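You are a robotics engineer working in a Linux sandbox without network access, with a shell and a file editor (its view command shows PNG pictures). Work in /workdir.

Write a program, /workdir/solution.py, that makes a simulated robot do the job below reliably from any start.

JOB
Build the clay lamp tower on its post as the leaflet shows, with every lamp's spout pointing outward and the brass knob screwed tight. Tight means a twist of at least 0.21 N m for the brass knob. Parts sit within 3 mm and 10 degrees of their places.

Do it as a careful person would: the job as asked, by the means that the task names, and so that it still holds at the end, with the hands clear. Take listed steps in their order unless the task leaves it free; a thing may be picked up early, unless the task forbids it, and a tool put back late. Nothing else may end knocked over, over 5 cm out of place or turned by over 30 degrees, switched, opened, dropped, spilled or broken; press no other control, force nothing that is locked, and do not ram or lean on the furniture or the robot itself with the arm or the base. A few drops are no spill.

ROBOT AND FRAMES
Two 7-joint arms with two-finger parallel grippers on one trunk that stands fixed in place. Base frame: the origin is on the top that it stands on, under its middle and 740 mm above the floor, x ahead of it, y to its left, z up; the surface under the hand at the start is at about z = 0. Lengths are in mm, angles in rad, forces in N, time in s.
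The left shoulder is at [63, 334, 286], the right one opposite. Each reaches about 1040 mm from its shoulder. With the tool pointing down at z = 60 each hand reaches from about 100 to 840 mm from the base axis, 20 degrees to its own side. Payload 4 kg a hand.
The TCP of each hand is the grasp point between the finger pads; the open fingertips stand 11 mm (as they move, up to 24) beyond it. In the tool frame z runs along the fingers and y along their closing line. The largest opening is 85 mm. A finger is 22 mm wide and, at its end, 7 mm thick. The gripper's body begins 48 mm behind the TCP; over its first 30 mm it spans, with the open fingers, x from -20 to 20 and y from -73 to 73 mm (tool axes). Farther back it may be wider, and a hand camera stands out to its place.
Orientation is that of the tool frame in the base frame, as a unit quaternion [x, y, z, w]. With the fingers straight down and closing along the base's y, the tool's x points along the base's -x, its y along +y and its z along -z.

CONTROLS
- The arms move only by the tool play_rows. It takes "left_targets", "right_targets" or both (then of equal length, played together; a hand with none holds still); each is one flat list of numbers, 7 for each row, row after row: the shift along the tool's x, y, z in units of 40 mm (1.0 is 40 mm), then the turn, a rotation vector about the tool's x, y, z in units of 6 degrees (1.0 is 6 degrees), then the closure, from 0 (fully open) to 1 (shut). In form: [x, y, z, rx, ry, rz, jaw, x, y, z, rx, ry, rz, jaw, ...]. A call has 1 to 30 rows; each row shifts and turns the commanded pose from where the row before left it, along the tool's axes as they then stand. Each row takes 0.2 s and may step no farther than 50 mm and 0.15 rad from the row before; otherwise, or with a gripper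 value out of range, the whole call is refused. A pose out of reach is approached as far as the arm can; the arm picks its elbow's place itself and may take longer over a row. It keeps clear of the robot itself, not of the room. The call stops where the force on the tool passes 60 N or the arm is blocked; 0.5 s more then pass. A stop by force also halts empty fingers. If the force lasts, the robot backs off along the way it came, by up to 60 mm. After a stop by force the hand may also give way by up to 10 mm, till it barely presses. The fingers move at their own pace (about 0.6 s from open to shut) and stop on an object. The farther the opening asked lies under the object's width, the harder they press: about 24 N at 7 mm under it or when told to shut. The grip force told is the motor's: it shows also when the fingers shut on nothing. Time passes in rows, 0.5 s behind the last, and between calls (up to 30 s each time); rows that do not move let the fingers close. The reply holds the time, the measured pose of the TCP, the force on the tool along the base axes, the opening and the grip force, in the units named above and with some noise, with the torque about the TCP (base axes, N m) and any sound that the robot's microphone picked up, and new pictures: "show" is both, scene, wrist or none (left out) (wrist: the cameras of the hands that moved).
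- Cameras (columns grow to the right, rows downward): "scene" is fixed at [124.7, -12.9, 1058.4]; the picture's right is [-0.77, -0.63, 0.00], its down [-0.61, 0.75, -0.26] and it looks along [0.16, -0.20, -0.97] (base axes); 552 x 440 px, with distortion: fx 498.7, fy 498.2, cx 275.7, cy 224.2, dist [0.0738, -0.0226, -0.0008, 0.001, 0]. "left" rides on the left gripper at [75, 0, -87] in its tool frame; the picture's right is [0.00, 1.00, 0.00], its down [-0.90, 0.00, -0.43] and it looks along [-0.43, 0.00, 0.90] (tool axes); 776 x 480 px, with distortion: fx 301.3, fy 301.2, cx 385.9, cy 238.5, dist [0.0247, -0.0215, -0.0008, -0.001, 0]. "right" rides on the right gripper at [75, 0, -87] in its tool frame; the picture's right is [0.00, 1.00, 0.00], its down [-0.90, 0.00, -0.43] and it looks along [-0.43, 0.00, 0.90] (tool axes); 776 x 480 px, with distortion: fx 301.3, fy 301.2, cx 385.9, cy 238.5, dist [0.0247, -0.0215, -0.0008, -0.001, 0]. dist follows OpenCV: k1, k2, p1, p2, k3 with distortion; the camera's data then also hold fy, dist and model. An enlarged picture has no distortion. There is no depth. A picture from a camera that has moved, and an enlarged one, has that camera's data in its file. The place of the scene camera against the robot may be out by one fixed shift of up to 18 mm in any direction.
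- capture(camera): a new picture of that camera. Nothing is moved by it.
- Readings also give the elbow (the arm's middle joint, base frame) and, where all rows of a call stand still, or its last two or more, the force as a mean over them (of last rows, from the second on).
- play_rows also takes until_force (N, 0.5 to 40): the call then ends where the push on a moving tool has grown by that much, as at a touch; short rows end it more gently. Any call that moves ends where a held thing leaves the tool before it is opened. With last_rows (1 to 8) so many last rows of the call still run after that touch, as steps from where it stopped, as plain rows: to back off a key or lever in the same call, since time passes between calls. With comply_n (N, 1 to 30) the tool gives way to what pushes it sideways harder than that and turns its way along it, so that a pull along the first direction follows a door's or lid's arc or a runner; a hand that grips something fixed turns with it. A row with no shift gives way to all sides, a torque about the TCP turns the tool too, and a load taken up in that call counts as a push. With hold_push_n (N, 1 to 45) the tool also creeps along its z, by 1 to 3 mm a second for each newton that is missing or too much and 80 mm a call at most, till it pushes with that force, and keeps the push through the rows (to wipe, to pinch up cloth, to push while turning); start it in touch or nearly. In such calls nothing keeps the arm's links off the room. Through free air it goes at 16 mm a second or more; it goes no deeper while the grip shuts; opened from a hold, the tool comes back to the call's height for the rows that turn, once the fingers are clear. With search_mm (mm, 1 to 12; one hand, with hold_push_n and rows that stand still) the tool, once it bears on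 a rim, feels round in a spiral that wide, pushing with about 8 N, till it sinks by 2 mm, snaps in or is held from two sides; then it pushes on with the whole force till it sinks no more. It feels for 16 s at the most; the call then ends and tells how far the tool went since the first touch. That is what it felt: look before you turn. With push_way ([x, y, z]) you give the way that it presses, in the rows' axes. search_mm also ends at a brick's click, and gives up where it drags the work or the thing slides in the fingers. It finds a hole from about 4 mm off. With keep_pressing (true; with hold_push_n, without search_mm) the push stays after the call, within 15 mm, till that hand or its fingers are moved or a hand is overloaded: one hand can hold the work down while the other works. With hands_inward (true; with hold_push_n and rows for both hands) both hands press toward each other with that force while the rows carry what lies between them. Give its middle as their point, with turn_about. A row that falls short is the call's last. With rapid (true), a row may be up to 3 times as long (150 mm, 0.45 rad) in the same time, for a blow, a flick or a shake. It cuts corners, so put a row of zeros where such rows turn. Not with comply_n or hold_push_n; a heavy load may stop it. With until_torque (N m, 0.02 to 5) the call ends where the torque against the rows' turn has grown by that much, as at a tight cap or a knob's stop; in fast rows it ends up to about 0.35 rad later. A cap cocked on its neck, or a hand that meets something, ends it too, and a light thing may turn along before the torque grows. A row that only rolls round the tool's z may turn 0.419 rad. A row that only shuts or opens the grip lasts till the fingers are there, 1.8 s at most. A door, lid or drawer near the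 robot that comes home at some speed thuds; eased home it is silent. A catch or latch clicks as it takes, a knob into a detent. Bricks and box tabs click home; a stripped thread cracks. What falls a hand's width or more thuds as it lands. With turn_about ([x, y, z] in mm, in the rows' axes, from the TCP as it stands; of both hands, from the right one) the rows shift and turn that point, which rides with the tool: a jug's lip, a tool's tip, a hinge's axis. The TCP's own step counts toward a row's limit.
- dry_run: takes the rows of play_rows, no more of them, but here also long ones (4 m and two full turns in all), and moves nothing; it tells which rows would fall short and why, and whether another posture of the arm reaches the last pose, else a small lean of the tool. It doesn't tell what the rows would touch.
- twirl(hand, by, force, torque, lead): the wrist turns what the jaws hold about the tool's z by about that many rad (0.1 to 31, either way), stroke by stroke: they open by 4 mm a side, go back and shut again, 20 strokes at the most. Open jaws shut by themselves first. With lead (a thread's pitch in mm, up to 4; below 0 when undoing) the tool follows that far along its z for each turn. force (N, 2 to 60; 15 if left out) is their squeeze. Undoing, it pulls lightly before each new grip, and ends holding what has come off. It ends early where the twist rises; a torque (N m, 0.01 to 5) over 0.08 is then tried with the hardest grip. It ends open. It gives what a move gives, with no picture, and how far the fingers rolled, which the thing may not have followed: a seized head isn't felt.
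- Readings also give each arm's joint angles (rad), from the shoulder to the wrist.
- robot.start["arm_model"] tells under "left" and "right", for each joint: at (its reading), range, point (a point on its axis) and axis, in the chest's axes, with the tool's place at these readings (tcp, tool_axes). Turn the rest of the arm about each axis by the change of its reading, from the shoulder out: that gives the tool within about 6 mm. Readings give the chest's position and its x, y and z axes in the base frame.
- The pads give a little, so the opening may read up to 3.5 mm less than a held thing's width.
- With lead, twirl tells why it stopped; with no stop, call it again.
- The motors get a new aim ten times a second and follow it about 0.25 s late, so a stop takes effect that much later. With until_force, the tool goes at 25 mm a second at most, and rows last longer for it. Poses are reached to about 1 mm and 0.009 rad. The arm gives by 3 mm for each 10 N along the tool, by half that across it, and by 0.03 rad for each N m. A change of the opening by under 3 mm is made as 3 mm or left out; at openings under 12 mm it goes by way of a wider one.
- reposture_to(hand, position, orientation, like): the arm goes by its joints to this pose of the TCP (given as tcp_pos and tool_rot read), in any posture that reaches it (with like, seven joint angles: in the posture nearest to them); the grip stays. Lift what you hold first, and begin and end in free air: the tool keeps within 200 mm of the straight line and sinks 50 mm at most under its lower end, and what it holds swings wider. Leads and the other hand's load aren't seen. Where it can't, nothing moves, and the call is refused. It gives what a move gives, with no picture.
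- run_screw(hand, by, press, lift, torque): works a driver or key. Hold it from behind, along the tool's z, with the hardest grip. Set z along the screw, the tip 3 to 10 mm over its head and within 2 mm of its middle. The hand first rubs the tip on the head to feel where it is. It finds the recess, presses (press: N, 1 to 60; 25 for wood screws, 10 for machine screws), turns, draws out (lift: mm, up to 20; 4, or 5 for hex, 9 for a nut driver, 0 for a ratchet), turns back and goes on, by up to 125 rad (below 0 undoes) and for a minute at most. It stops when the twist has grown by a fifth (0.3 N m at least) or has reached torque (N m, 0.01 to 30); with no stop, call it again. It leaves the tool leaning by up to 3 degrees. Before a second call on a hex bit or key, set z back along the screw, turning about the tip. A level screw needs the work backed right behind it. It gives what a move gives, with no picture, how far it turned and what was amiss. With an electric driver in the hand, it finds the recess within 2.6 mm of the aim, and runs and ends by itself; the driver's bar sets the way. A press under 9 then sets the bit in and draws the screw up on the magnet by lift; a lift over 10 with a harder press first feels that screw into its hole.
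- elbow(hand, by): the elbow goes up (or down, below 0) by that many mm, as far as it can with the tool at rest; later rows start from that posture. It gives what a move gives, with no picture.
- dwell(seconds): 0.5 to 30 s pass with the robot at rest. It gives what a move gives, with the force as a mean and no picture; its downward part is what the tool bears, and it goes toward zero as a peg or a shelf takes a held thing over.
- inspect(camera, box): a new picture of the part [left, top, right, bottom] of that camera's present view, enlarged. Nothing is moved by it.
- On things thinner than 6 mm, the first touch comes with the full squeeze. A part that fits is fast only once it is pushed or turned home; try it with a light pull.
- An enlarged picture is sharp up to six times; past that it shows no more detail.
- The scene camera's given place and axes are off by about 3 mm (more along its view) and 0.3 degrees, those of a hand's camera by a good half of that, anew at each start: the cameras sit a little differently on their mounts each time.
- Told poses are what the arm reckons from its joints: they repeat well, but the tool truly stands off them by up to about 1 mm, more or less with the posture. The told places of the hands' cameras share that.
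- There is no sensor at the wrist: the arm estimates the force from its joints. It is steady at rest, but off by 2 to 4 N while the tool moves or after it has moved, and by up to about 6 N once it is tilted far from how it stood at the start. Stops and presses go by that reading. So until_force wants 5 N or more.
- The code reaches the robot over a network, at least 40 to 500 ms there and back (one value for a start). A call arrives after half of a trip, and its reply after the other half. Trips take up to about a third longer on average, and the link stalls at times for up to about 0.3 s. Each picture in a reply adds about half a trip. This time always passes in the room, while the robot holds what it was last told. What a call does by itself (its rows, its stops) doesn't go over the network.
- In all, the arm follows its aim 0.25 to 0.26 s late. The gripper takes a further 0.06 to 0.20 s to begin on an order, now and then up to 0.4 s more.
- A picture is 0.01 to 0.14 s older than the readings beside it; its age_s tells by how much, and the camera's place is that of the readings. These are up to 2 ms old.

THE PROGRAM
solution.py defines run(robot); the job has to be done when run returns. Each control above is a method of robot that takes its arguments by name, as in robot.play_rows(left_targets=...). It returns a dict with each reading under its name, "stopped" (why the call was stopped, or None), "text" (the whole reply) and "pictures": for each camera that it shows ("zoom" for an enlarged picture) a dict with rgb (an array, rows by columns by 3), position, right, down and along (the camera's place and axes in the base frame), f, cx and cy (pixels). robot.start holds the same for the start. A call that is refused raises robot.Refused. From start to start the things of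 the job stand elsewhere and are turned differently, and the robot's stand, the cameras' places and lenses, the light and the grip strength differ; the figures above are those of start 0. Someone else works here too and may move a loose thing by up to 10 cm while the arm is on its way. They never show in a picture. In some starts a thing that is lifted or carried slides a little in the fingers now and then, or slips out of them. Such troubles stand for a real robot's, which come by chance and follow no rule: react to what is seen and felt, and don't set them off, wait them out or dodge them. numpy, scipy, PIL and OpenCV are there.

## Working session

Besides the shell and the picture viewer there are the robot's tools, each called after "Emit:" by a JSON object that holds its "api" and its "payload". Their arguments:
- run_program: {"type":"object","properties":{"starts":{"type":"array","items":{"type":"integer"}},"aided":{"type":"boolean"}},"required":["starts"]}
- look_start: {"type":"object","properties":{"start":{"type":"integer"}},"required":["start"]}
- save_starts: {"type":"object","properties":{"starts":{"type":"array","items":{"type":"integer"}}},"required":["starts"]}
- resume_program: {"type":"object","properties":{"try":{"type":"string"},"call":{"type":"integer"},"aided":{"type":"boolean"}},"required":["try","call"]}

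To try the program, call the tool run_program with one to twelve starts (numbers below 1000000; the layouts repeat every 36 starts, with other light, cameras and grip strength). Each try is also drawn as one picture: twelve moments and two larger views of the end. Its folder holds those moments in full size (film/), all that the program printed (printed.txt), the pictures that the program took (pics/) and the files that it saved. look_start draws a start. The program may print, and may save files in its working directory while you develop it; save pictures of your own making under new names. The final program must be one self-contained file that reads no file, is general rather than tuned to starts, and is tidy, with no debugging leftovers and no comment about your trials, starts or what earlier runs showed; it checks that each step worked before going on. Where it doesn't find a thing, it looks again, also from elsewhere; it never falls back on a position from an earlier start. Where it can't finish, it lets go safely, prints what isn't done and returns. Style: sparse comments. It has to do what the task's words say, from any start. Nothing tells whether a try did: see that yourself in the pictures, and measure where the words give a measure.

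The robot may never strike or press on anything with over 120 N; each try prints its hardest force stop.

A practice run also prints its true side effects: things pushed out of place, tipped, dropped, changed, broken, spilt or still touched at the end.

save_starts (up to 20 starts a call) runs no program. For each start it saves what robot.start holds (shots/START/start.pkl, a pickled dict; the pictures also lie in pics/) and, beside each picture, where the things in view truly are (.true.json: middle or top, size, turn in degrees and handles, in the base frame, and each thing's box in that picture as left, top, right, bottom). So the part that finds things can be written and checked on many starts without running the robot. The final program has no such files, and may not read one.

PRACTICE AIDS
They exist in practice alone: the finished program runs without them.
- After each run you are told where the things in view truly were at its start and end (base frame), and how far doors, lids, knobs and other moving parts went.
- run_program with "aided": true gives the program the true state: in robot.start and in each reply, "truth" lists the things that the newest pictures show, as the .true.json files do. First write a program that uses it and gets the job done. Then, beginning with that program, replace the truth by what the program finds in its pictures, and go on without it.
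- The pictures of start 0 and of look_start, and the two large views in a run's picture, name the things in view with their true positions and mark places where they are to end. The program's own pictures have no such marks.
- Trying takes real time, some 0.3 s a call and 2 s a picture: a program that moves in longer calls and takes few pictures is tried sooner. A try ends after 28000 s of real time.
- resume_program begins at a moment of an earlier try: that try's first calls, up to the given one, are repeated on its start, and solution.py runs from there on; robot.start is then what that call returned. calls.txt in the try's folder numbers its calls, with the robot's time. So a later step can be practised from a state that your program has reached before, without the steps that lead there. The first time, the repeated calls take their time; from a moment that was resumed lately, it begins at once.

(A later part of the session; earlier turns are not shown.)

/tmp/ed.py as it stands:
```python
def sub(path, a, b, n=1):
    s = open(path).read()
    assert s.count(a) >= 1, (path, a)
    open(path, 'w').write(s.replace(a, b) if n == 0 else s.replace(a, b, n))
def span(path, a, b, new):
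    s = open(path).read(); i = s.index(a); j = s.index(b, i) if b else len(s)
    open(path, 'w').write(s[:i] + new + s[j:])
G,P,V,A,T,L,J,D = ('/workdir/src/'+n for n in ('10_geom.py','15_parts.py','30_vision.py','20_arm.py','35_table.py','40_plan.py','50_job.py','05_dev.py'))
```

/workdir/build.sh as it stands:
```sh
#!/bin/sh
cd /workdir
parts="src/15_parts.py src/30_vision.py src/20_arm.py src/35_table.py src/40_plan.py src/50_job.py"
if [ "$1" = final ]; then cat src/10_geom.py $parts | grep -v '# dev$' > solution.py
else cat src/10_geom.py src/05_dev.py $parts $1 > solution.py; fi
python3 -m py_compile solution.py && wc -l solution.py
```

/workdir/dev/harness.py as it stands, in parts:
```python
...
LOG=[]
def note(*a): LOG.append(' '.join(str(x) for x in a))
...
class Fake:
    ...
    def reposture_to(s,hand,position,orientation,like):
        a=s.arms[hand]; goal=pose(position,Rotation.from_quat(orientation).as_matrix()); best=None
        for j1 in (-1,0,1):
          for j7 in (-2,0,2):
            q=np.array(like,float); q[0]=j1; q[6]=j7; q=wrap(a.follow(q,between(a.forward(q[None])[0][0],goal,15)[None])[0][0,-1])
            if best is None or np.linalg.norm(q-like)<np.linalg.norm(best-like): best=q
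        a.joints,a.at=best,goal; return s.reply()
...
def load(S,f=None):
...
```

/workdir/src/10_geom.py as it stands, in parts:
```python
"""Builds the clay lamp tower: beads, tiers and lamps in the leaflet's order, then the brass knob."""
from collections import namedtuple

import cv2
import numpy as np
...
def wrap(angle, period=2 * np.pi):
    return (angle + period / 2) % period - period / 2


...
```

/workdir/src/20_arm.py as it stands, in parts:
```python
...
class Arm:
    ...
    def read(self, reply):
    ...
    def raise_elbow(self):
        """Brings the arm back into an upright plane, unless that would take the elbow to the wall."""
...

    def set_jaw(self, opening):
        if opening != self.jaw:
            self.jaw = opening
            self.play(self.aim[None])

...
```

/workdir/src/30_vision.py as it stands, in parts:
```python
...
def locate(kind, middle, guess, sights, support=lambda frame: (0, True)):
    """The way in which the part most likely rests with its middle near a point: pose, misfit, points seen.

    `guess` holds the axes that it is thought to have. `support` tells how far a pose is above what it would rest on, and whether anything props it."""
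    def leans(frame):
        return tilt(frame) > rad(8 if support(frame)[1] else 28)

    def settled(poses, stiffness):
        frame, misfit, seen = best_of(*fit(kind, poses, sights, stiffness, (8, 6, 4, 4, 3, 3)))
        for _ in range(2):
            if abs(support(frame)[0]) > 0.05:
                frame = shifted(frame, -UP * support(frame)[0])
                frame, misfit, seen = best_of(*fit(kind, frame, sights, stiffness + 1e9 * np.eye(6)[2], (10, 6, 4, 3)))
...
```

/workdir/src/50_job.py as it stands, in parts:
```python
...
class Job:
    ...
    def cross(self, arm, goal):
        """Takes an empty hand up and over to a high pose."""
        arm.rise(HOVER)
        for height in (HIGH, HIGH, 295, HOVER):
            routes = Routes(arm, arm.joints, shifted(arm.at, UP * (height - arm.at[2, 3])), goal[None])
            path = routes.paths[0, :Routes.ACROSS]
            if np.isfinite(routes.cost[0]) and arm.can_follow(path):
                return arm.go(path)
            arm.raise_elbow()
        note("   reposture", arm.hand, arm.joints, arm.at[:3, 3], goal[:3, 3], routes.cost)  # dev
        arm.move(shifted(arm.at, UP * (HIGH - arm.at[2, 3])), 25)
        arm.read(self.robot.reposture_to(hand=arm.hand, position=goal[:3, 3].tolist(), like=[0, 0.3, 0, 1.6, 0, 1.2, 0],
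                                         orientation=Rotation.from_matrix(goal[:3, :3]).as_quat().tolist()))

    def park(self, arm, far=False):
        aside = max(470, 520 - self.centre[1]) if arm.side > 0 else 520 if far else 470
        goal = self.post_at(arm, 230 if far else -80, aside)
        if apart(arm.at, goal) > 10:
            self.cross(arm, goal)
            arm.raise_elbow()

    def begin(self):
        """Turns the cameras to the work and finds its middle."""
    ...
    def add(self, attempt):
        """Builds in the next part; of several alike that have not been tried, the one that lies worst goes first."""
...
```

```bash
cd /workdir && export OMP_NUM_THREADS=1 && cat > /tmp/e.py <<'EOF'
exec(open('/tmp/ed.py').read())
sub(G,"from collections import namedtuple\n","from collections import namedtuple\nfrom contextlib import suppress\n")
sub(A,'''    def set_jaw(self, opening):''','''    def reposture(self, goal, like):
        self.read(self.robot.reposture_to(hand=self.hand, position=goal[:3, 3].tolist(), like=[float(angle) for angle in like],
                                          orientation=Rotation.from_matrix(goal[:3, :3]).as_quat().tolist()))
        self.aim = self.at

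    def unwind(self):
        """With the upper arm upright, the first and third joints wind up against each other and later throw the elbow aside."""
        first, second, third = self.joints[:3]
        if abs(third) > 0.3 and abs(second) < 0.3:
            note("   unwind", self.hand, self.joints)  # dev
            with suppress(self.robot.Refused):
                self.reposture(self.at, [wrap(first - third), second * np.cos(third), 0, *self.joints[3:]])
            note("      ->", self.joints, self.at[:3, 3])  # dev

    def set_jaw(self, opening):''')
sub(J,'''        arm.read(self.robot.reposture_to(hand=arm.hand, position=goal[:3, 3].tolist(), like=[0, 0.3, 0, 1.6, 0, 1.2, 0],
                                         orientation=Rotation.from_matrix(goal[:3, :3]).as_quat().tolist()))
''','''        arm.reposture(goal, [0, 0.3, 0, 1.6, 0, 1.2, 0])
''')
sub(J,'''            self.cross(arm, goal)
            arm.raise_elbow()
''','''            self.cross(arm, goal)
            arm.raise_elbow()
            arm.unwind()
''')
sub(V,'''    `guess` holds the axes that it is thought to have. `support` tells how far a pose is above what it would rest on, and whether anything props it."""''',
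'''    `guess` holds the axes that it is thought to have. `support` tells how far a pose is above
    what it would rest on, and whether anything props it."""''')
EOF
python3 /tmp/e.py && ./build.sh && cat dev/whole.py && cat dev/mc.py && cat dev/lib.py
```

```text
1736 solution.py
exec(open('/workdir/dev/harness.py').read())
for S in map(int,sys.argv[1:]):
    job=load(S); LOG.clear(); t0=time.time()
    for th in job.table.things:
        if th.kind in LAMPS and tilt(th.pose)<rad(11): fall(th,job.table)
    try:
        while job.todo():
            for attempt in range(7):
                try: job.add(attempt); break
                except Trouble as e: note('TROUBLE',e); job.recover(); job.take_over(None)
            else: raise Trouble('gave up')
        knob=job.table.all(KNOB)[0]; job.close_in(knob,pose(UP*(8+fingertip(KNOB.width)),tool_axes(AZIMUTHS))); job.recover(); job.take_over(None)
    except Trouble as e: note('FAILED',e)
    print('==',S,'rows',job.robot.rows,'elbow to wall %.0f'%(job.robot.worst-job.table.wall),'%.0fs'%(time.time()-t0))
    for l in LOG:
        m=re.search(r'cost ([\d.]+)',l)
        if re.search('TROUBLE|FAILED|LIMIT|SHIFT|reposture|set down',l) or m and float(m[1])>6: print('  ',l[:170],flush=True)
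exec(open('/workdir/dev/harness.py').read())
rng=np.random.default_rng(int(sys.argv[1])); states=[int(os.path.basename(f)[:-4]) for f in glob.glob('/workdir/my/states/*.pkl')]
def scatter(job,th,mode):
    k=th.kind; H=stamp(job.table.ground,job.table.pieces(th))
    for _ in range(200):
        c=th.middle[:2]+rng.uniform(20,100)*ring_of(36)[rng.integers(36)] if mode!='tower' else job.post.pose[:2,3]+rng.uniform(90,160)*ring_of(36)[rng.integers(36)]
        t=0 if mode=='moved' or k in TIERS else rad(rng.choice([0,50,180] if k in LAMPS else [0,90]))
        R=spin(rng.uniform(0,6.3))@turn([0,t,0])@spin(rng.uniform(1,5.3)); P=pose(np.r_[c,30]-R@k.middle[0],R)
        pts=apply(P,k.points); ix=cells(pts); big=cv2.dilate((H>job.table.level+1).astype('u1'),disc(10 if mode=='moved' else 2))
        if big[ix].any() or min(np.linalg.norm(c-b) for b in [(0,0),(60,330),(60,-330)])<95 or np.ptp(job.table.level[cells(pts[pts[:,2]<pts[:,2].min()+6])])>0: continue
        P[2,3]-=(pts[:,2]-job.table.level[ix]).min(); th.pose=k.plain(P); return True
for n in range(int(sys.argv[2])):
    S=int(rng.choice(states)); step=int(rng.integers(13)); mode=rng.choice(['moved','drop','drop','tower']); job=load(S)
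    for th in job.table.things:
        if th.kind in LAMPS and tilt(th.pose)<rad(11): fall(th,job.table)
    build_to(job,step); kind=STEPS[step]; th=[t for t in job.table.all(kind) if not t.placed][0]
    if not scatter(job,th,mode): continue
    desc='%d %d %s %s %s tilt %.0f tower %.0f'%(S,step,mode,kind.name,th.middle,np.degrees(tilt(th.pose)),np.linalg.norm((th.pose-job.post.pose)[:2,3])); P0=th.pose.copy()
    job.table.all=(lambda f:(lambda k:[t for t in f(k) if k is not kind or t.placed or t is th]))(job.table.all); LOG.clear(); res='FAIL'
    for attempt in range(3):
        try: job.add(attempt); res='ok'; break
        except Trouble as e:
            note('TROUBLE',e)
            try: job.recover(); job.take_over(None)
            except Trouble as e: note('TROUBLE2',e)
    print(res,desc,'shifts',sum('SHIFT' in l for l in LOG),set(l for l in LOG if re.search('TROUBLE|LIMIT',l)) or '',flush=True)
    if res!='ok': pickle.dump((S,step,P0),open('/workdir/my/mc_%s_%d.pkl'%(sys.argv[1],n),'wb'))
import sys, re, glob, json; sys.path.insert(0,'/workdir/dev')
exec(open('/workdir/solution.py').read().replace('open("log.txt", "w", buffering=1)','open("/dev/null","w")'))
from data import pic
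def cameras(d):
    fs = sorted(glob.glob(d + '/pics/0[0-3]*_*.png')); out = {}
    for hand in ('left', 'right'):
        ps = []
        for f in [f for f in fs if hand in f][:7]:
            p = json.load(open(f[:-3] + 'json')); p['rgb'] = cv2.imread(f)[:, :, ::-1].copy(); ps.append(p)
        out[hand] = Camera(ps)
    return out
```

```bash
cd /workdir && export OMP_NUM_THREADS=1 && cat > /tmp/t2.py <<'EOF'
exec(open('/workdir/dev/harness.py').read())
job=load(28,'runs/019_start28/state_0952.pkl')
for a in job.arms: a.unwind()
try: job.add(0)
except Trouble as e: print('T',e)
print('\n'.join(l[:170] for l in LOG))
EOF
(python3 /tmp/t2.py > /tmp/o1 2>&1; python3 dev/whole.py 28 24 22 8 >> /tmp/o1 2>&1) & python3 dev/whole.py 5 15 31 30 2 > /tmp/o2 2>&1; wait; cat /tmp/o1 /tmp/o2
```

```text
   unwind left [ 0.1  0.1  0.5  1.9 -0.2  0.8  0.3]
      -> [-0.4  0.1 -0.   1.9 -0.   0.8  0.1] [457.7 473.  261.5]
   unwind right [ 1.5  0.1  1.2  1.7 -0.1  1.4 -0.3]
      -> [ 0.3  0.1 -0.2  1.7  0.   1.3 -0.5] [ 367.6 -187.8  325.9]
   unwind left [-0.7  0.2  0.5  1.6 -0.1  1.4  1.3]
      -> [-1.2  0.2 -0.1  1.6  0.   1.4  1.1] [220. 684. 325.]
plan red lamp left cost 0.7 SHIFT w48 tilt 0 lean 0 az 180 z 27 | world slant 0 toward 15
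   gripped 48.0 25.0 [0. 0. 0.] [0. 0. 0.]
   set down at [362.  18.  12.] tilt 0
   over the mouth [ 0.  0. 14.] [-0.  0. -0.] [0. 0. 0.]
   lowered [ 0.  0. -1.] [-0.  0. -0.] [0. 0. 0.] 48.0
plan red lamp right cost 2.8 direct tilt 0 lean 0 az -135 z 33 | world slant 0 toward 45
   gripped 48.0 25.0 [-0. -0.  0.] [0. 0. 0.]
   over the mouth [-0.  0. 13.] [-0. -0. -0.] [0. 0. 0.]
   lowered [-0.  0. -0.] [-0. -0. -0.] [0. 0. 0.] 48.0
== 28 rows 3591 elbow to wall 72 32s
   plan red lamp left cost 3.2 SHIFT w48 tilt 0 lean 48 az 45 z 33 | world slant 48 toward -120
      set down at [350. 488.  12.] tilt 0
   plan red lamp left cost 2.3 SHIFT w48 tilt 0 lean -18 az -135 z 27 | world slant 18 toward 35
      set down at [362.  18.  12.] tilt 0
   plan red lamp left cost 2.4 SHIFT w48 tilt 0 lean 48 az 15 z 26 | world slant 48 toward 175
      set down at [350. 488.  12.] tilt 0
   plan red lamp left cost 1.0 SHIFT w48 tilt 0 lean 0 az -15 z 27 | world slant 0 toward 90
      set down at [362.  18.  12.] tilt 0
   plan brass knob right cost 7.5 SHIFT w30 tilt 113 lean 71 az 0 z 16 | world slant 42 toward -12
      set down at [338.1 -22.8  19.6] tilt 36
   plan brass knob right cost 1.7 SHIFT w30 tilt 90 lean 63 az 0 z 21 | world slant 27 toward -15
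      set down at [364. 458.  12.] tilt 0
== 24 rows 2956 elbow to wall 78 23s
   plan red lamp left cost 3.1 SHIFT w48 tilt 0 lean 48 az 30 z 33 | world slant 48 toward -135
      set down at [348. 490.  12.] tilt 0
      reposture left [ 2.6 -0.3  3.   2.  -0.3  1.6  2.8] [236.5 290.  262. ] [220. 680. 325.] [inf]
   plan red lamp left cost 1.6 SHIFT w48 tilt 0 lean -18 az -165 z 27 | world slant 18 toward 4
      set down at [400. 172.   0.] tilt 0
   plan brass knob right cost 10.3 SHIFT w30 tilt 89 lean 90 az -15 z 11 | world slant 15 toward -66
      set down at [368.5 444.8  17.9] tilt 27
== 22 rows 2817 elbow to wall 127 22s
   plan short bead left cost 1.1 SHIFT w40 tilt 32 lean 35 az 15 z 30 | world slant 9 toward -77
      set down at [ 390. -120.   12.] tilt 0
   plan red lamp left cost 4.5 SHIFT w56 tilt 53 lean 71 az 75 z 27 | world slant 18 toward 179
      set down at [466.8 572.9   2.3] tilt 15
   plan brass knob right cost 2.0 SHIFT w30 tilt 84 lean 63 az 0 z 21 | world slant 21 toward 114
      set down at [ 390. -130.   12.] tilt 0
== 8 rows 3396 elbow to wall 137 32s
   plan short bead left cost 1.5 SHIFT w40 tilt 90 lean 63 az 0 z 21 | world slant 27 toward -86
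      set down at [362. 206.  12.] tilt 0
   TROUBLE there is no way to take the red lamp
   plan red lamp left cost 8.2 SHIFT w56 tilt 55 lean 105 az 75 z 19 | world slant 50 toward 177
      set down at [356.2 201.2  18.1] tilt 42
   plan red lamp left cost 2.9 SHIFT w56 tilt 50 lean 48 az 60 z 32 | world slant 11 toward -130
      set down at [352. 194.  12.] tilt 0
   plan brass knob right cost 10.7 SHIFT w30 tilt 91 lean 105 az 15 z 3 | world slant 21 toward 127
      set down at [ 375.  -224.2   20.7] tilt 42
   plan brass knob right cost 1.9 SHIFT w30 tilt 90 lean 63 az 0 z 21 | world slant 27 toward 120
      set down at [ 368. -212.   12.] tilt 0
== 5 rows 3033 elbow to wall 85 24s
   plan red lamp left cost 2.5 SHIFT w48 tilt 0 lean 48 az -15 z 30 | world slant 48 toward 180
      set down at [348. 490.  12.] tilt 0
   plan red lamp right cost 6.7 direct tilt 0 lean -18 az 45 z 30 | world slant 18 toward -145
   plan brass knob right cost 13.3 SHIFT w42 tilt 92 lean 151 az 91 z 21 | world slant 30 toward 89
      set down at [364.8 -56.8  26.8] tilt 90
   plan brass knob right cost 2.0 SHIFT w30 tilt 90 lean 63 az 0 z 21 | world slant 27 toward 135
      set down at [346.2 -38.2  15.4] tilt 15
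== 15 rows 3149 elbow to wall 132 27s
      reposture right [ 1.1  0.3  0.2  1.7  2.7 -1.1 -1.7] [268.8  71.2 262. ] [ 395.1 -388.6  325. ] [inf]
   plan red lamp right cost 1.6 SHIFT w48 tilt 0 lean 35 az -30 z 32 | world slant 35 toward 130
      set down at [350. 352.  12.] tilt 0
   plan red lamp left cost 2.6 SHIFT w48 tilt 0 lean 35 az 15 z 27 | world slant 35 toward -136
      set down at [350. 352.  12.] tilt 0
   LIMIT left 4 -0.15 12
   plan brass knob left cost 11.1 SHIFT w30 tilt 89 lean 125 az 0 z 5 | world slant 36 toward -98
      set down at [ 359.8 -111.    25.3] tilt 69
   plan brass knob left cost 2.1 SHIFT w30 tilt 90 lean 63 az 0 z 21 | world slant 27 toward -120
      set down at [ 350. -128.   12.] tilt 0
== 31 rows 2743 elbow to wall 136 22s
   plan red lamp left cost 6.5 direct tilt 0 lean 18 az 135 z 34 | world slant 18 toward -55
   plan brass knob right cost 5.3 SHIFT w30 tilt 90 lean 90 az 0 z 11 | world slant 0 toward 177
      set down at [ 372.3 -132.3   19.3] tilt 34
   plan brass knob right cost 1.9 SHIFT w30 tilt 90 lean 63 az 0 z 21 | world slant 27 toward 135
      set down at [ 364. -124.   12.] tilt 0
== 30 rows 2502 elbow to wall 237 19s
   plan brass knob right cost 1.9 SHIFT w30 tilt 93 lean 63 az 0 z 21 | world slant 30 toward -23
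      set down at [ 386. -382.   12.] tilt 0
== 2 rows 2265 elbow to wall 193 17s
```

Emit:
{"api": "run_program", "payload": {"starts": [28,34,64,56,58,37,66,41,44,51,60,67], "aided": true}}

```text
start 28: the program ran to its end; ended at 1263 s after 811 calls; force stops 0; side effects: none; picture: runs/021_start28/film.png
truly, at the start (base frame, mm): lamp tower foot middle [266.0, 212.0, 97.0], turned -101.0 degrees; short bead middle [388.0, 355.0, 26.0], turned -90.0 degrees; wide tier middle [333.0, 495.0, 28.0], turned -45.0 degrees; red oil lamp middle [189.0, 359.0, 25.0], turned -75.0 degrees; red oil lamp middle [184.0, 441.0, 25.0], turned -110.0 degrees; red oil lamp middle [279.0, 356.0, 25.0], turned -100.0 degrees; tall bead middle [421.0, 71.0, 35.0], turned -109.0 degrees; narrow tier middle [388.0, -92.0, 28.0], turned -81.0 degrees; yellow oil lamp middle [189.0, 59.0, 25.0], turned -75.0 degrees; yellow oil lamp middle [157.0, -18.0, 25.0], turned 170.0 degrees; yellow oil lamp middle [188.0, -104.0, 25.0], turned -60.0 degrees; yellow oil lamp middle [278.0, 36.0, 25.0], turned -131.0 degrees; brass knob middle [129.0, -222.0, 11.0], turned 159.0 degrees; narrow tier board middle [288.0, -40.0, 6.0], turned -90.0 degrees; leaflet middle [575.0, 233.0, 133.0], turned -91.0 degrees; wide tier board middle [288.0, 460.0, 6.0], turned -90.0 degrees
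truly, at the end (base frame, mm): lamp tower foot middle [266.0, 213.0, 97.0], turned -101.0 degrees; short bead middle [266.0, 214.0, 54.0], turned -122.0 degrees; wide tier middle [266.0, 213.0, 84.0], turned -104.0 degrees; red oil lamp middle [343.0, 194.0, 82.0], turned 77.0 degrees; red oil lamp middle [247.0, 136.0, 82.0], turned -14.0 degrees; red oil lamp middle [285.0, 291.0, 82.0], turned 170.0 degrees; red oil lamp middle [188.0, 233.0, 82.0], turned -103.0 degrees; tall bead middle [266.0, 214.0, 123.0], turned -82.0 degrees; narrow tier middle [266.0, 213.0, 162.0], turned -12.0 degrees; yellow oil lamp middle [232.0, 264.0, 160.0], turned -147.0 degrees; yellow oil lamp middle [298.0, 162.0, 160.0], turned 32.0 degrees; yellow oil lamp middle [215.0, 180.0, 160.0], turned -56.0 degrees; yellow oil lamp middle [317.0, 246.0, 160.0], turned 122.0 degrees; brass knob middle [266.0, 213.0, 200.0], turned -145.0 degrees; cloth middle [276.0, 802.0, 26.0], its own corners [[273.0, 803.0, 1.0], [233.0, 895.0, 10.0], [225.0, 752.0, 16.0], [221.0, 699.0, 1.0]], 20% lying open; narrow tier board middle [288.0, -40.0, 6.0], turned -90.0 degrees

start 34: the program ran to its end; ended at 1071 s after 730 calls; force stops 0; side effects: none; picture: runs/021_start34/film.png
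truly, at the start (base frame, mm): lamp tower foot middle [385.0, -247.0, 97.0], turned -171.0 degrees; short bead middle [438.0, -95.0, 26.0], turned -90.0 degrees; wide tier middle [383.0, 45.0, 28.0], turned -45.0 degrees; red oil lamp middle [184.0, -111.0, 14.0], turned -17.0 degrees; red oil lamp middle [234.0, -9.0, 25.0], turned -110.0 degrees; red oil lamp middle [198.0, 106.0, 25.0], turned -109.0 degrees; red oil lamp middle [329.0, -94.0, 25.0], turned -100.0 degrees; tall bead middle [438.0, -385.0, 35.0], turned -90.0 degrees; narrow tier middle [408.0, -510.0, 28.0], turned -163.0 degrees; yellow oil lamp middle [239.0, -391.0, 25.0], turned -75.0 degrees; yellow oil lamp middle [271.0, -494.0, 25.0], turned 173.0 degrees; yellow oil lamp middle [199.0, -560.0, 25.0], turned -163.0 degrees; yellow oil lamp middle [329.0, -384.0, 25.0], turned -100.0 degrees; brass knob middle [292.0, -665.0, 15.0], turned 141.0 degrees; leaflet middle [619.0, -183.0, 133.0], turned -92.0 degrees; narrow tier board middle [338.0, -490.0, 6.0], turned -90.0 degrees
truly, at the end (base frame, mm): lamp tower foot middle [385.0, -247.0, 97.0], turned -171.0 degrees; short bead middle [385.0, -245.0, 54.0], turned -59.0 degrees; wide tier middle [385.0, -247.0, 84.0], turned -81.0 degrees; red oil lamp middle [372.0, -169.0, 81.0], turned -170.0 degrees; red oil lamp middle [464.0, -235.0, 81.0], turned 99.0 degrees; red oil lamp middle [306.0, -259.0, 81.0], turned -80.0 degrees; red oil lamp middle [398.0, -326.0, 81.0], turned 9.0 degrees; tall bead middle [385.0, -247.0, 123.0], turned -29.0 degrees; narrow tier middle [385.0, -247.0, 162.0], turned -82.0 degrees; yellow oil lamp middle [337.0, -211.0, 159.0], turned -127.0 degrees; yellow oil lamp middle [422.0, -198.0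, 159.0], turned 144.0 degrees; yellow oil lamp middle [349.0, -296.0, 159.0], turned -34.0 degrees; yellow oil lamp middle [434.0, -284.0, 159.0], turned 53.0 degrees; brass knob middle [385.0, -247.0, 199.0], turned 104.0 degrees; cloth middle [326.0, 352.0, 26.0], its own corners [[322.0, 353.0, 1.0], [283.0, 445.0, 10.0], [275.0, 303.0, 16.0], [270.0, 249.0, 1.0]], 20% lying open; narrow tier board middle [338.0, -490.0, 6.0], turned -90.0 degrees

start 64: the program ran to its end; ended at 1212 s after 865 calls; force stops 0; side effects: none; picture: runs/021_start64/film.png
truly, at the start (base frame, mm): lamp tower foot middle [266.0, 212.0, 97.0], turned -101.0 degrees; short bead middle [388.0, 355.0, 26.0], turned -90.0 degrees; wide tier middle [333.0, 495.0, 28.0], turned -45.0 degrees; red oil lamp middle [189.0, 359.0, 25.0], turned -75.0 degrees; red oil lamp middle [184.0, 441.0, 25.0], turned -110.0 degrees; red oil lamp middle [137.0, 551.0, 18.0], turned 135.0 degrees; red oil lamp middle [279.0, 356.0, 25.0], turned -100.0 degrees; tall bead middle [421.0, 71.0, 35.0], turned -109.0 degrees; narrow tier middle [388.0, -92.0, 28.0], turned -81.0 degrees; yellow oil lamp middle [189.0, 59.0, 25.0], turned -75.0 degrees; yellow oil lamp middle [157.0, -18.0, 25.0], turned 170.0 degrees; yellow oil lamp middle [188.0, -104.0, 25.0], turned -60.0 degrees; yellow oil lamp middle [278.0, 36.0, 25.0], turned -131.0 degrees; brass knob middle [129.0, -222.0, 11.0], turned 159.0 degrees; narrow tier board middle [288.0, -40.0, 6.0], turned -90.0 degrees; wide tier board middle [288.0, 460.0, 6.0], turned -90.0 degrees
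truly, at the end (base frame, mm): lamp tower foot middle [266.0, 212.0, 97.0], turned -101.0 degrees; short bead middle [267.0, 213.0, 54.0], turned -121.0 degrees; wide tier middle [266.0, 212.0, 84.0], turned -101.0 degrees; red oil lamp middle [251.0, 134.0, 81.0], turned -12.0 degrees; red oil lamp middle [345.0, 197.0, 81.0], turned 79.0 degrees; red oil lamp middle [282.0, 291.0, 81.0], turned 170.0 degrees; red oil lamp middle [188.0, 227.0, 81.0], turned -101.0 degrees; tall bead middle [267.0, 212.0, 123.0], turned 41.0 degrees; narrow tier middle [266.0, 212.0, 162.0], turned -11.0 degrees; yellow oil lamp middle [232.0, 262.0, 159.0], turned -146.0 degrees; yellow oil lamp middle [300.0, 163.0, 159.0], turned 33.0 degrees; yellow oil lamp middle [216.0, 178.0, 159.0], turned -55.0 degrees; yellow oil lamp middle [317.0, 247.0, 159.0], turned 125.0 degrees; brass knob middle [266.0, 212.0, 199.0], turned -60.0 degrees; cloth middle [276.0, 802.0, 26.0], its own corners [[272.0, 803.0, 1.0], [232.0, 895.0, 10.0], [225.0, 753.0, 16.0], [220.0, 699.0, 1.0]], 20% lying open; narrow tier board middle [288.0, -40.0, 6.0], turned -90.0 degrees
Trouble: the red lamp has been moved

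start 56: the program ran to its end; ended at 1035 s after 771 calls; force stops 0; side effects: none; picture: runs/021_start56/film.png
truly, at the start (base frame, mm): lamp tower foot middle [398.0, -190.0, 97.0], turned -90.0 degrees; short bead middle [488.0, -45.0, 26.0], turned -90.0 degrees; wide tier middle [433.0, 95.0, 28.0], turned -45.0 degrees; red oil lamp middle [251.0, -71.0, 25.0], turned -167.0 degrees; red oil lamp middle [284.0, 41.0, 25.0], turned -110.0 degrees; red oil lamp middle [225.0, 115.0, 13.0], turned -85.0 degrees; red oil lamp middle [379.0, -44.0, 25.0], turned -100.0 degrees; tall bead middle [500.0, -305.0, 35.0], turned -34.0 degrees; narrow tier middle [433.0, -475.0, 28.0], turned -90.0 degrees; yellow oil lamp middle [310.0, -313.0, 25.0], turned 91.0 degrees; yellow oil lamp middle [271.0, -439.0, 25.0], turned -93.0 degrees; yellow oil lamp middle [238.0, -515.0, 19.0], turned 66.0 degrees; yellow oil lamp middle [402.0, -342.0, 25.0], turned 142.0 degrees; brass knob middle [435.0, -600.0, 11.0], turned -70.0 degrees; narrow tier board middle [388.0, -440.0, 6.0], turned -90.0 degrees; leaflet middle [671.0, -145.0, 133.0], turned -87.0 degrees
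truly, at the end (base frame, mm): lamp tower foot middle [398.0, -190.0, 97.0], turned -90.0 degrees; short bead middle [397.0, -190.0, 54.0], turned -92.0 degrees; wide tier middle [398.0, -189.0, 84.0], turned -2.0 degrees; red oil lamp middle [478.0, -191.0, 81.0], turned 88.0 degrees; red oil lamp middle [318.0, -187.0, 81.0], turned -91.0 degrees; red oil lamp middle [400.0, -109.0, 81.0], turned 179.0 degrees; red oil lamp middle [395.0, -269.0, 81.0], turned -2.0 degrees; tall bead middle [398.0, -189.0, 123.0], turned -5.0 degrees; narrow tier middle [398.0, -190.0, 162.0], turned 1.0 degrees; yellow oil lamp middle [442.0, -232.0, 159.0], turned 47.0 degrees; yellow oil lamp middle [356.0, -233.0, 159.0], turned -42.0 degrees; yellow oil lamp middle [355.0, -148.0, 159.0], turned -134.0 degrees; yellow oil lamp middle [440.0, -146.0, 159.0], turned 142.0 degrees; brass knob middle [398.0, -190.0, 199.0], turned -24.0 degrees; cloth middle [376.0, 402.0, 26.0], its own corners [[373.0, 403.0, 1.0], [333.0, 495.0, 10.0], [325.0, 352.0, 16.0], [321.0, 299.0, 1.0]], 20% lying open; narrow tier board middle [388.0, -440.0, 6.0], turned -90.0 degrees

start 58: the program ran to its end; ended at 1213 s after 835 calls; force stops 0; side effects: none; picture: runs/021_start58/film.png
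truly, at the start (base frame, mm): lamp tower foot middle [398.0, 110.0, 97.0], turned -90.0 degrees; short bead middle [518.0, 205.0, 19.0], turned -129.0 degrees; wide tier middle [441.0, 462.0, 28.0], turned -90.0 degrees; red oil lamp middle [300.0, 252.0, 25.0], turned -169.0 degrees; red oil lamp middle [284.0, 341.0, 25.0], turned -110.0 degrees; red oil lamp middle [235.0, 473.0, 16.0], turned -172.0 degrees; red oil lamp middle [415.0, 265.0, 25.0], turned -140.0 degrees; tall bead middle [374.0, -196.0, 35.0], turned -26.0 degrees; narrow tier middle [500.0, -199.0, 28.0], turned -168.0 degrees; yellow oil lamp middle [255.0, -14.0, 25.0], turned 49.0 degrees; yellow oil lamp middle [284.0, -119.0, 25.0], turned -110.0 degrees; yellow oil lamp middle [470.0, -29.0, 25.0], turned -57.0 degrees; yellow oil lamp middle [379.0, -34.0, 25.0], turned -100.0 degrees; brass knob middle [388.0, -265.0, 27.0], turned 113.0 degrees; narrow tier board middle [388.0, -140.0, 6.0], turned -90.0 degrees; wide tier board middle [388.0, 360.0, 6.0], turned -90.0 degrees
truly, at the end (base frame, mm): lamp tower foot middle [398.0, 110.0, 97.0], turned -90.0 degrees; short bead middle [399.0, 110.0, 54.0], turned -125.0 degrees; wide tier middle [399.0, 110.0, 84.0], turned -90.0 degrees; red oil lamp middle [398.0, 191.0, 81.0], turned -180.0 degrees; red oil lamp middle [319.0, 110.0, 81.0], turned -93.0 degrees; red oil lamp middle [479.0, 111.0, 81.0], turned 91.0 degrees; red oil lamp middle [399.0, 31.0, 81.0], turned -1.0 degrees; tall bead middle [398.0, 111.0, 123.0], turned 4.0 degrees; narrow tier middle [398.0, 110.0, 162.0], turned -90.0 degrees; yellow oil lamp middle [354.0, 68.0, 159.0], turned -45.0 degrees; yellow oil lamp middle [355.0, 154.0, 159.0],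 turned -135.0 degrees; yellow oil lamp middle [440.0, 67.0, 159.0], turned 45.0 degrees; yellow oil lamp middle [441.0, 153.0, 159.0], turned 134.0 degrees; brass knob middle [398.0, 110.0, 199.0], turned -105.0 degrees; cloth middle [376.0, 702.0, 26.0], its own corners [[373.0, 703.0, 1.0], [333.0, 795.0, 10.0], [325.0, 652.0, 16.0], [321.0, 599.0, 1.0]], 20% lying open; narrow tier board middle [388.0, -140.0, 6.0], turned -90.0 degrees

start 37: the program ran to its end; ended at 1050 s after 726 calls; force stops 0; side effects: none; picture: runs/021_start37/film.png
truly, at the start (base frame, mm): lamp tower foot middle [321.0, 10.0, 97.0], turned -159.0 degrees; short bead middle [482.0, 163.0, 26.0], turned -89.0 degrees; wide tier middle [423.0, 302.0, 28.0], turned -44.0 degrees; red oil lamp middle [283.0, 162.0, 25.0], turned -74.0 degrees; red oil lamp middle [276.0, 244.0, 25.0], turned -109.0 degrees; red oil lamp middle [245.0, 344.0, 25.0], turned 1.0 degrees; red oil lamp middle [373.0, 161.0, 25.0], turned -99.0 degrees; tall bead middle [516.0, -157.0, 35.0], turned 158.0 degrees; narrow tier middle [493.0, -292.0, 28.0], turned -22.0 degrees; yellow oil lamp middle [289.0, -141.0, 25.0], turned -75.0 degrees; yellow oil lamp middle [348.0, -223.0, 25.0], turned -140.0 degrees; yellow oil lamp middle [255.0, -315.0, 25.0], turned 107.0 degrees; yellow oil lamp middle [379.0, -134.0, 25.0], turned -100.0 degrees; brass knob middle [314.0, -397.0, 11.0], turned -56.0 degrees; narrow tier board middle [388.0, -240.0, 6.0], turned -90.0 degrees; wide tier board middle [379.0, 266.0, 6.0], turned -89.0 degrees
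truly, at the end (base frame, mm): lamp tower foot middle [321.0, 10.0, 97.0], turned -159.0 degrees; short bead middle [321.0, 11.0, 54.0], turned -118.0 degrees; wide tier middle [321.0, 10.0, 84.0], turned -69.0 degrees; red oil lamp middle [247.0, -19.0, 81.0], turned -68.0 degrees; red oil lamp middle [292.0, 84.0, 81.0], turned -158.0 degrees; red oil lamp middle [396.0, 39.0, 81.0], turned 112.0 degrees; red oil lamp middle [351.0, -65.0, 81.0], turned 22.0 degrees; tall bead middle [322.0, 10.0, 123.0], turned -173.0 degrees; narrow tier middle [321.0, 10.0, 162.0], turned 21.0 degrees; yellow oil lamp middle [378.0, -14.0, 159.0], turned 65.0 degrees; yellow oil lamp middle [265.0, 35.0, 159.0], turned -113.0 degrees; yellow oil lamp middle [346.0, 65.0, 159.0], turned 156.0 degrees; yellow oil lamp middle [297.0, -46.0, 159.0], turned -24.0 degrees; brass knob middle [321.0, 10.0, 199.0], turned -114.0 degrees; leaflet middle [130.0, -744.0, 513.0], turned -180.0 degrees; cloth middle [376.0, 602.0, 26.0], its own corners [[372.0, 603.0, 1.0], [332.0, 695.0, 10.0], [325.0, 553.0, 16.0], [320.0, 499.0, 1.0]], 20% lying open

start 66: the program ran to its end; ended at 997 s after 734 calls; force stops 0; side effects: none; picture: runs/021_start66/film.png
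truly, at the start (base frame, mm): lamp tower foot middle [366.0, -136.0, 97.0], turned -97.0 degrees; short bead middle [488.0, 5.0, 26.0], turned -90.0 degrees; wide tier middle [433.0, 145.0, 28.0], turned -45.0 degrees; red oil lamp middle [289.0, 9.0, 25.0], turned -75.0 degrees; red oil lamp middle [284.0, 91.0, 25.0], turned -110.0 degrees; red oil lamp middle [288.0, 170.0, 25.0], turned -60.0 degrees; red oil lamp middle [379.0, 6.0, 25.0], turned -100.0 degrees; tall bead middle [501.0, -312.0, 35.0], turned 155.0 degrees; narrow tier middle [452.0, -469.0, 28.0], turned 9.0 degrees; yellow oil lamp middle [333.0, -276.0, 25.0], turned 151.0 degrees; yellow oil lamp middle [284.0, -369.0, 25.0], turned -110.0 degrees; yellow oil lamp middle [288.0, -454.0, 25.0], turned -60.0 degrees; yellow oil lamp middle [414.0, -287.0, 25.0], turned -173.0 degrees; brass knob middle [257.0, -593.0, 15.0], turned 66.0 degrees; wide tier board middle [388.0, 110.0, 6.0], turned -90.0 degrees; narrow tier board middle [388.0, -390.0, 6.0], turned -90.0 degrees
truly, at the end (base frame, mm): lamp tower foot middle [366.0, -136.0, 97.0], turned -97.0 degrees; short bead middle [366.0, -137.0, 54.0], turned -121.0 degrees; wide tier middle [366.0, -136.0, 84.0], turned -6.0 degrees; red oil lamp middle [357.0, -215.0, 81.0], turned -6.0 degrees; red oil lamp middle [375.0, -56.0, 81.0], turned 173.0 degrees; red oil lamp middle [287.0, -127.0, 81.0], turned -97.0 degrees; red oil lamp middle [446.0, -145.0, 81.0], turned 84.0 degrees; tall bead middle [366.0, -136.0, 123.0], turned -175.0 degrees; narrow tier middle [366.0, -136.0, 162.0], turned 83.0 degrees; yellow oil lamp middle [317.0, -173.0, 159.0], turned -51.0 degrees; yellow oil lamp middle [327.0, -87.0, 159.0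], turned -142.0 degrees; yellow oil lamp middle [402.0, -184.0, 159.0], turned 37.0 degrees; yellow oil lamp middle [414.0, -98.0, 159.0], turned 126.0 degrees; brass knob middle [366.0, -136.0, 199.0], turned 137.0 degrees; cloth middle [376.0, 452.0, 26.0], its own corners [[373.0, 453.0, 1.0], [333.0, 545.0, 10.0], [325.0, 402.0, 16.0], [321.0, 349.0, 1.0]], 20% lying open; leaflet middle [130.0, -894.0, 513.0], turned -180.0 degrees

start 41: the program ran to its end; ended at 1224 s after 838 calls; force stops 0; side effects: none; picture: runs/021_start41/film.png
truly, at the start (base frame, mm): lamp tower foot middle [324.0, 197.0, 97.0], turned -177.0 degrees; short bead middle [388.0, 355.0, 26.0], turned -90.0 degrees; wide tier middle [333.0, 495.0, 28.0], turned -45.0 degrees; red oil lamp middle [189.0, 359.0, 25.0], turned -75.0 degrees; red oil lamp middle [184.0, 441.0, 25.0], turned -110.0 degrees; red oil lamp middle [147.0, 569.0, 25.0], turned -121.0 degrees; red oil lamp middle [279.0, 356.0, 25.0], turned -100.0 degrees; tall bead middle [199.0, -19.0, 35.0], turned 99.0 degrees; narrow tier middle [406.0, -117.0, 28.0], turned -89.0 degrees; yellow oil lamp middle [211.0, 62.0, 25.0], turned 0.0 degrees; yellow oil lamp middle [396.0, -9.0, 25.0], turned -106.0 degrees; yellow oil lamp middle [180.0, -111.0, 25.0], turned 166.0 degrees; yellow oil lamp middle [284.0, -101.0, 25.0], turned 142.0 degrees; brass knob middle [140.0, -198.0, 15.0], turned -92.0 degrees; leaflet middle [558.0, 210.0, 133.0], turned -90.0 degrees; narrow tier board middle [288.0, -40.0, 6.0], turned -90.0 degrees
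truly, at the end (base frame, mm): lamp tower foot middle [325.0, 197.0, 97.0], turned -177.0 degrees; short bead middle [325.0, 196.0, 54.0], turned -120.0 degrees; wide tier middle [325.0, 196.0, 84.0], turned -87.0 degrees; red oil lamp middle [329.0, 116.0, 81.0], turned 3.0 degrees; red oil lamp middle [320.0, 276.0, 81.0], turned -176.0 degrees; red oil lamp middle [405.0, 201.0, 81.0], turned 94.0 degrees; red oil lamp middle [244.0, 193.0, 81.0], turned -86.0 degrees; tall bead middle [325.0, 197.0, 123.0], turned 128.0 degrees; narrow tier middle [325.0, 197.0, 162.0], turned -88.0 degrees; yellow oil lamp middle [369.0, 155.0, 159.0], turned 47.0 degrees; yellow oil lamp middle [366.0, 242.0, 159.0], turned 138.0 degrees; yellow oil lamp middle [283.0, 152.0, 159.0], turned -42.0 degrees; yellow oil lamp middle [280.0, 239.0, 159.0], turned -132.0 degrees; brass knob middle [325.0, 197.0, 199.0], turned -7.0 degrees; cloth middle [276.0, 802.0, 26.0], its own corners [[272.0, 803.0, 1.0], [232.0, 895.0, 10.0], [225.0, 753.0, 16.0], [220.0, 699.0, 1.0]], 20% lying open; narrow tier board middle [288.0, -40.0, 6.0], turned -90.0 degrees

start 44: the program ran to its end; ended at 1281 s after 858 calls; force stops 0; side effects: none; picture: runs/021_start44/film.png
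truly, at the start (base frame, mm): lamp tower foot middle [215.0, 15.0, 97.0], turned -83.0 degrees; short bead middle [360.0, 89.0, 20.0], turned -176.0 degrees; wide tier middle [402.0, 354.0, 28.0], turned -170.0 degrees; red oil lamp middle [151.0, 163.0, 25.0], turned 169.0 degrees; red oil lamp middle [184.0, 241.0, 25.0], turned -110.0 degrees; red oil lamp middle [136.0, 325.0, 17.0], turned -161.0 degrees; red oil lamp middle [279.0, 156.0, 25.0], turned -100.0 degrees; tall bead middle [369.0, -119.0, 35.0], turned 138.0 degrees; narrow tier middle [400.0, -322.0, 28.0], turned -84.0 degrees; yellow oil lamp middle [154.0, -120.0, 25.0], turned -140.0 degrees; yellow oil lamp middle [150.0, -210.0, 25.0], turned 145.0 degrees; yellow oil lamp middle [188.0, -304.0, 25.0], turned -60.0 degrees; yellow oil lamp middle [279.0, -134.0, 25.0], turned -100.0 degrees; brass knob middle [171.0, -403.0, 15.0], turned -143.0 degrees; leaflet middle [560.0, -16.0, 133.0], turned -95.0 degrees; wide tier board middle [288.0, 260.0, 6.0], turned -90.0 degrees
truly, at the end (base frame, mm): lamp tower foot middle [215.0, 15.0, 97.0], turned -83.0 degrees; short bead middle [216.0, 14.0, 54.0], turned -70.0 degrees; wide tier middle [215.0, 15.0, 84.0], turned 97.0 degrees; red oil lamp middle [295.0, 25.0, 81.0], turned 96.0 degrees; red oil lamp middle [136.0, 5.0, 81.0], turned -82.0 degrees; red oil lamp middle [226.0, -64.0, 81.0], turned 6.0 degrees; red oil lamp middle [205.0, 95.0, 81.0], turned -172.0 degrees; tall bead middle [215.0, 15.0, 123.0], turned 168.0 degrees; narrow tier middle [215.0, 15.0, 162.0], turned 8.0 degrees; yellow oil lamp middle [166.0, 51.0, 159.0], turned -127.0 degrees; yellow oil lamp middle [263.0, -21.0, 159.0], turned 51.0 degrees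; yellow oil lamp middle [179.0, -34.0, 159.0], turned -38.0 degrees; yellow oil lamp middle [252.0, 64.0, 159.0], turned 143.0 degrees; brass knob middle [215.0, 15.0, 199.0], turned 122.0 degrees; cloth middle [276.0, 602.0, 26.0], its own corners [[272.0, 603.0, 1.0], [232.0, 695.0, 10.0], [225.0, 553.0, 16.0], [220.0, 499.0, 1.0]], 20% lying open; narrow tier board middle [288.0, -240.0, 6.0], turned -90.0 degrees

start 51: the program ran to its end; ended at 1030 s after 868 calls; force stops 0; side effects: pressed on leaflet rack with the arm or base; picture: runs/021_start51/film.png
truly, at the start (base frame, mm): lamp tower foot middle [247.0, 112.0, 97.0], turned -175.0 degrees; short bead middle [419.0, 160.0, 14.0], turned -31.0 degrees; wide tier middle [333.0, 395.0, 28.0], turned -45.0 degrees; red oil lamp middle [189.0, 259.0, 25.0], turned -75.0 degrees; red oil lamp middle [184.0, 341.0, 25.0], turned -110.0 degrees; red oil lamp middle [188.0, 420.0, 25.0], turned -60.0 degrees; red oil lamp middle [279.0, 256.0, 25.0], turned -100.0 degrees; tall bead middle [362.0, -7.0, 35.0], turned -85.0 degrees; narrow tier middle [385.0, -207.0, 28.0], turned -164.0 degrees; yellow oil lamp middle [170.0, -32.0, 25.0], turned -32.0 degrees; yellow oil lamp middle [184.0, -118.0, 25.0], turned -110.0 degrees; yellow oil lamp middle [153.0, -202.0, 25.0], turned -36.0 degrees; yellow oil lamp middle [282.0, -53.0, 25.0], turned 82.0 degrees; brass knob middle [154.0, -274.0, 27.0], turned -96.0 degrees; leaflet middle [576.0, 149.0, 133.0], turned -92.0 degrees; narrow tier board middle [288.0, -139.0, 6.0], turned -90.0 degrees
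truly, at the end (base frame, mm): lamp tower foot middle [246.0, 112.0, 97.0], turned -175.0 degrees; short bead middle [246.0, 112.0, 54.0], turned -1.0 degrees; wide tier middle [246.0, 112.0, 84.0], turned -84.0 degrees; red oil lamp middle [254.0, 33.0, 82.0], turned 6.0 degrees; red oil lamp middle [325.0, 121.0, 82.0], turned 96.0 degrees; red oil lamp middle [167.0, 104.0, 82.0], turned -84.0 degrees; red oil lamp middle [238.0, 192.0, 82.0], turned -174.0 degrees; tall bead middle [247.0, 113.0, 123.0], turned -55.0 degrees; narrow tier middle [247.0, 113.0, 162.0], turned -85.0 degrees; yellow oil lamp middle [208.0, 67.0, 160.0], turned -40.0 degrees; yellow oil lamp middle [200.0, 152.0, 160.0], turned -131.0 degrees; yellow oil lamp middle [293.0, 73.0, 160.0], turned 49.0 degrees; yellow oil lamp middle [286.0, 160.0, 160.0], turned 141.0 degrees; brass knob middle [161.0, -275.0, 27.0], turned -8.0 degrees; cloth middle [276.0, 702.0, 26.0], its own corners [[273.0, 703.0, 1.0], [233.0, 795.0, 10.0], [225.0, 652.0, 16.0], [221.0, 599.0, 1.0]], 20% lying open; wide tier board middle [288.0, 360.0, 6.0], turned -90.0 degrees
Trouble: the right arm did not get where it was sent
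Trouble: no red lamp was found
Trouble: no red lamp was found
Trouble: no red lamp was found
Trouble: no red lamp was found
Trouble: no red lamp was found
Trouble: no red lamp was found
Not finished, as no red lamp was found. Still to do: red lamp, brass knob, tightening the knob.

start 60: the program ran to its end; ended at 1366 s after 875 calls; force stops 0; side effects: none; picture: runs/021_start60/film.png
truly, at the start (base frame, mm): lamp tower foot middle [232.0, 210.0, 97.0], turned 162.0 degrees; short bead middle [393.0, 258.0, 14.0], turned 56.0 degrees; wide tier middle [330.0, 500.0, 28.0], turned -46.0 degrees; red oil lamp middle [185.0, 366.0, 25.0], turned -76.0 degrees; red oil lamp middle [181.0, 448.0, 25.0], turned -111.0 degrees; red oil lamp middle [185.0, 527.0, 25.0], turned -61.0 degrees; red oil lamp middle [275.0, 361.0, 25.0], turned -101.0 degrees; tall bead middle [416.0, 34.0, 35.0], turned -85.0 degrees; narrow tier middle [303.0, -59.0, 28.0], turned -4.0 degrees; yellow oil lamp middle [246.0, 59.0, 25.0], turned 37.0 degrees; yellow oil lamp middle [181.0, -25.0, 25.0], turned -111.0 degrees; yellow oil lamp middle [183.0, -111.0, 25.0], turned -61.0 degrees; yellow oil lamp middle [455.0, -53.0, 12.0], turned 98.0 degrees; brass knob middle [170.0, -181.0, 27.0], turned -61.0 degrees; narrow tier board middle [284.0, -48.0, 6.0], turned -91.0 degrees; leaflet middle [573.0, 213.0, 133.0], turned -87.0 degrees
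truly, at the end (base frame, mm): lamp tower foot middle [232.0, 210.0, 97.0], turned 162.0 degrees; short bead middle [232.0, 210.0, 54.0], turned -4.0 degrees; wide tier middle [231.0, 211.0, 84.0], turned -109.0 degrees; red oil lamp middle [206.0, 135.0, 81.0], turned -19.0 degrees; red oil lamp middle [256.0, 286.0, 81.0], turned 162.0 degrees; red oil lamp middle [307.0, 186.0, 81.0], turned 71.0 degrees; red oil lamp middle [155.0, 236.0, 81.0], turned -109.0 degrees; tall bead middle [231.0, 210.0, 123.0], turned -25.0 degrees; narrow tier middle [231.0, 211.0, 162.0], turned 72.0 degrees; yellow oil lamp middle [258.0, 157.0, 159.0], turned 27.0 degrees; yellow oil lamp middle [177.0, 183.0, 159.0], turned -62.0 degrees; yellow oil lamp middle [204.0, 264.0, 159.0], turned -152.0 degrees; yellow oil lamp middle [286.0, 237.0, 159.0], turned 117.0 degrees; brass knob middle [232.0, 210.0, 199.0], turned -150.0 degrees; cloth middle [276.0, 802.0, 26.0], its own corners [[272.0, 803.0, 1.0], [232.0, 895.0, 10.0], [225.0, 753.0, 16.0], [220.0, 699.0, 1.0]], 20% lying open; narrow tier board middle [284.0, -48.0, 6.0], turned -91.0 degrees
Trouble: the fingers missed the yellow lamp

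start 67: the program ran to its end; ended at 983 s after 730 calls; force stops 0; side effects: none; picture: runs/021_start67/film.png
truly, at the start (base frame, mm): lamp tower foot middle [363.0, 114.0, 97.0], turned -88.0 degrees; short bead middle [488.0, 255.0, 26.0], turned -90.0 degrees; wide tier middle [433.0, 395.0, 28.0], turned -45.0 degrees; red oil lamp middle [289.0, 259.0, 25.0], turned -75.0 degrees; red oil lamp middle [237.0, 343.0, 19.0], turned 84.0 degrees; red oil lamp middle [235.0, 425.0, 14.0], turned 173.0 degrees; red oil lamp middle [379.0, 256.0, 25.0], turned -100.0 degrees; tall bead middle [503.0, -76.0, 35.0], turned 101.0 degrees; narrow tier middle [488.0, -218.0, 28.0], turned -55.0 degrees; yellow oil lamp middle [278.0, -30.0, 25.0], turned -78.0 degrees; yellow oil lamp middle [269.0, -107.0, 25.0], turned -113.0 degrees; yellow oil lamp middle [356.0, -160.0, 25.0], turned 118.0 degrees; yellow oil lamp middle [372.0, -44.0, 25.0], turned 163.0 degrees; brass knob middle [363.0, -254.0, 27.0], turned 176.0 degrees; narrow tier board middle [372.0, -133.0, 6.0], turned -93.0 degrees; wide tier board middle [388.0, 360.0, 6.0], turned -90.0 degrees
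truly, at the end (base frame, mm): lamp tower foot middle [363.0, 114.0, 97.0], turned -87.0 degrees; short bead middle [361.0, 114.0, 54.0], turned -151.0 degrees; wide tier middle [362.0, 114.0, 84.0], turned -89.0 degrees; red oil lamp middle [283.0, 113.0, 81.0], turned -89.0 degrees; red oil lamp middle [361.0, 194.0, 81.0], turned -178.0 degrees; red oil lamp middle [442.0, 115.0, 81.0], turned 91.0 degrees; red oil lamp middle [363.0, 34.0, 81.0], turned 1.0 degrees; tall bead middle [363.0, 113.0, 123.0], turned 158.0 degrees; narrow tier middle [362.0, 114.0, 162.0], turned 3.0 degrees; yellow oil lamp middle [407.0, 73.0, 159.0], turned 48.0 degrees; yellow oil lamp middle [321.0, 70.0, 159.0], turned -41.0 degrees; yellow oil lamp middle [317.0, 156.0, 159.0], turned -132.0 degrees; yellow oil lamp middle [403.0, 159.0, 159.0], turned 139.0 degrees; brass knob middle [363.0, 114.0, 199.0], turned -71.0 degrees; cloth middle [376.0, 702.0, 26.0], its own corners [[372.0, 703.0, 1.0], [332.0, 795.0, 10.0], [325.0, 653.0, 16.0], [320.0, 599.0, 1.0]], 20% lying open; narrow tier board middle [372.0, -133.0, 6.0], turned -93.0 degrees
```

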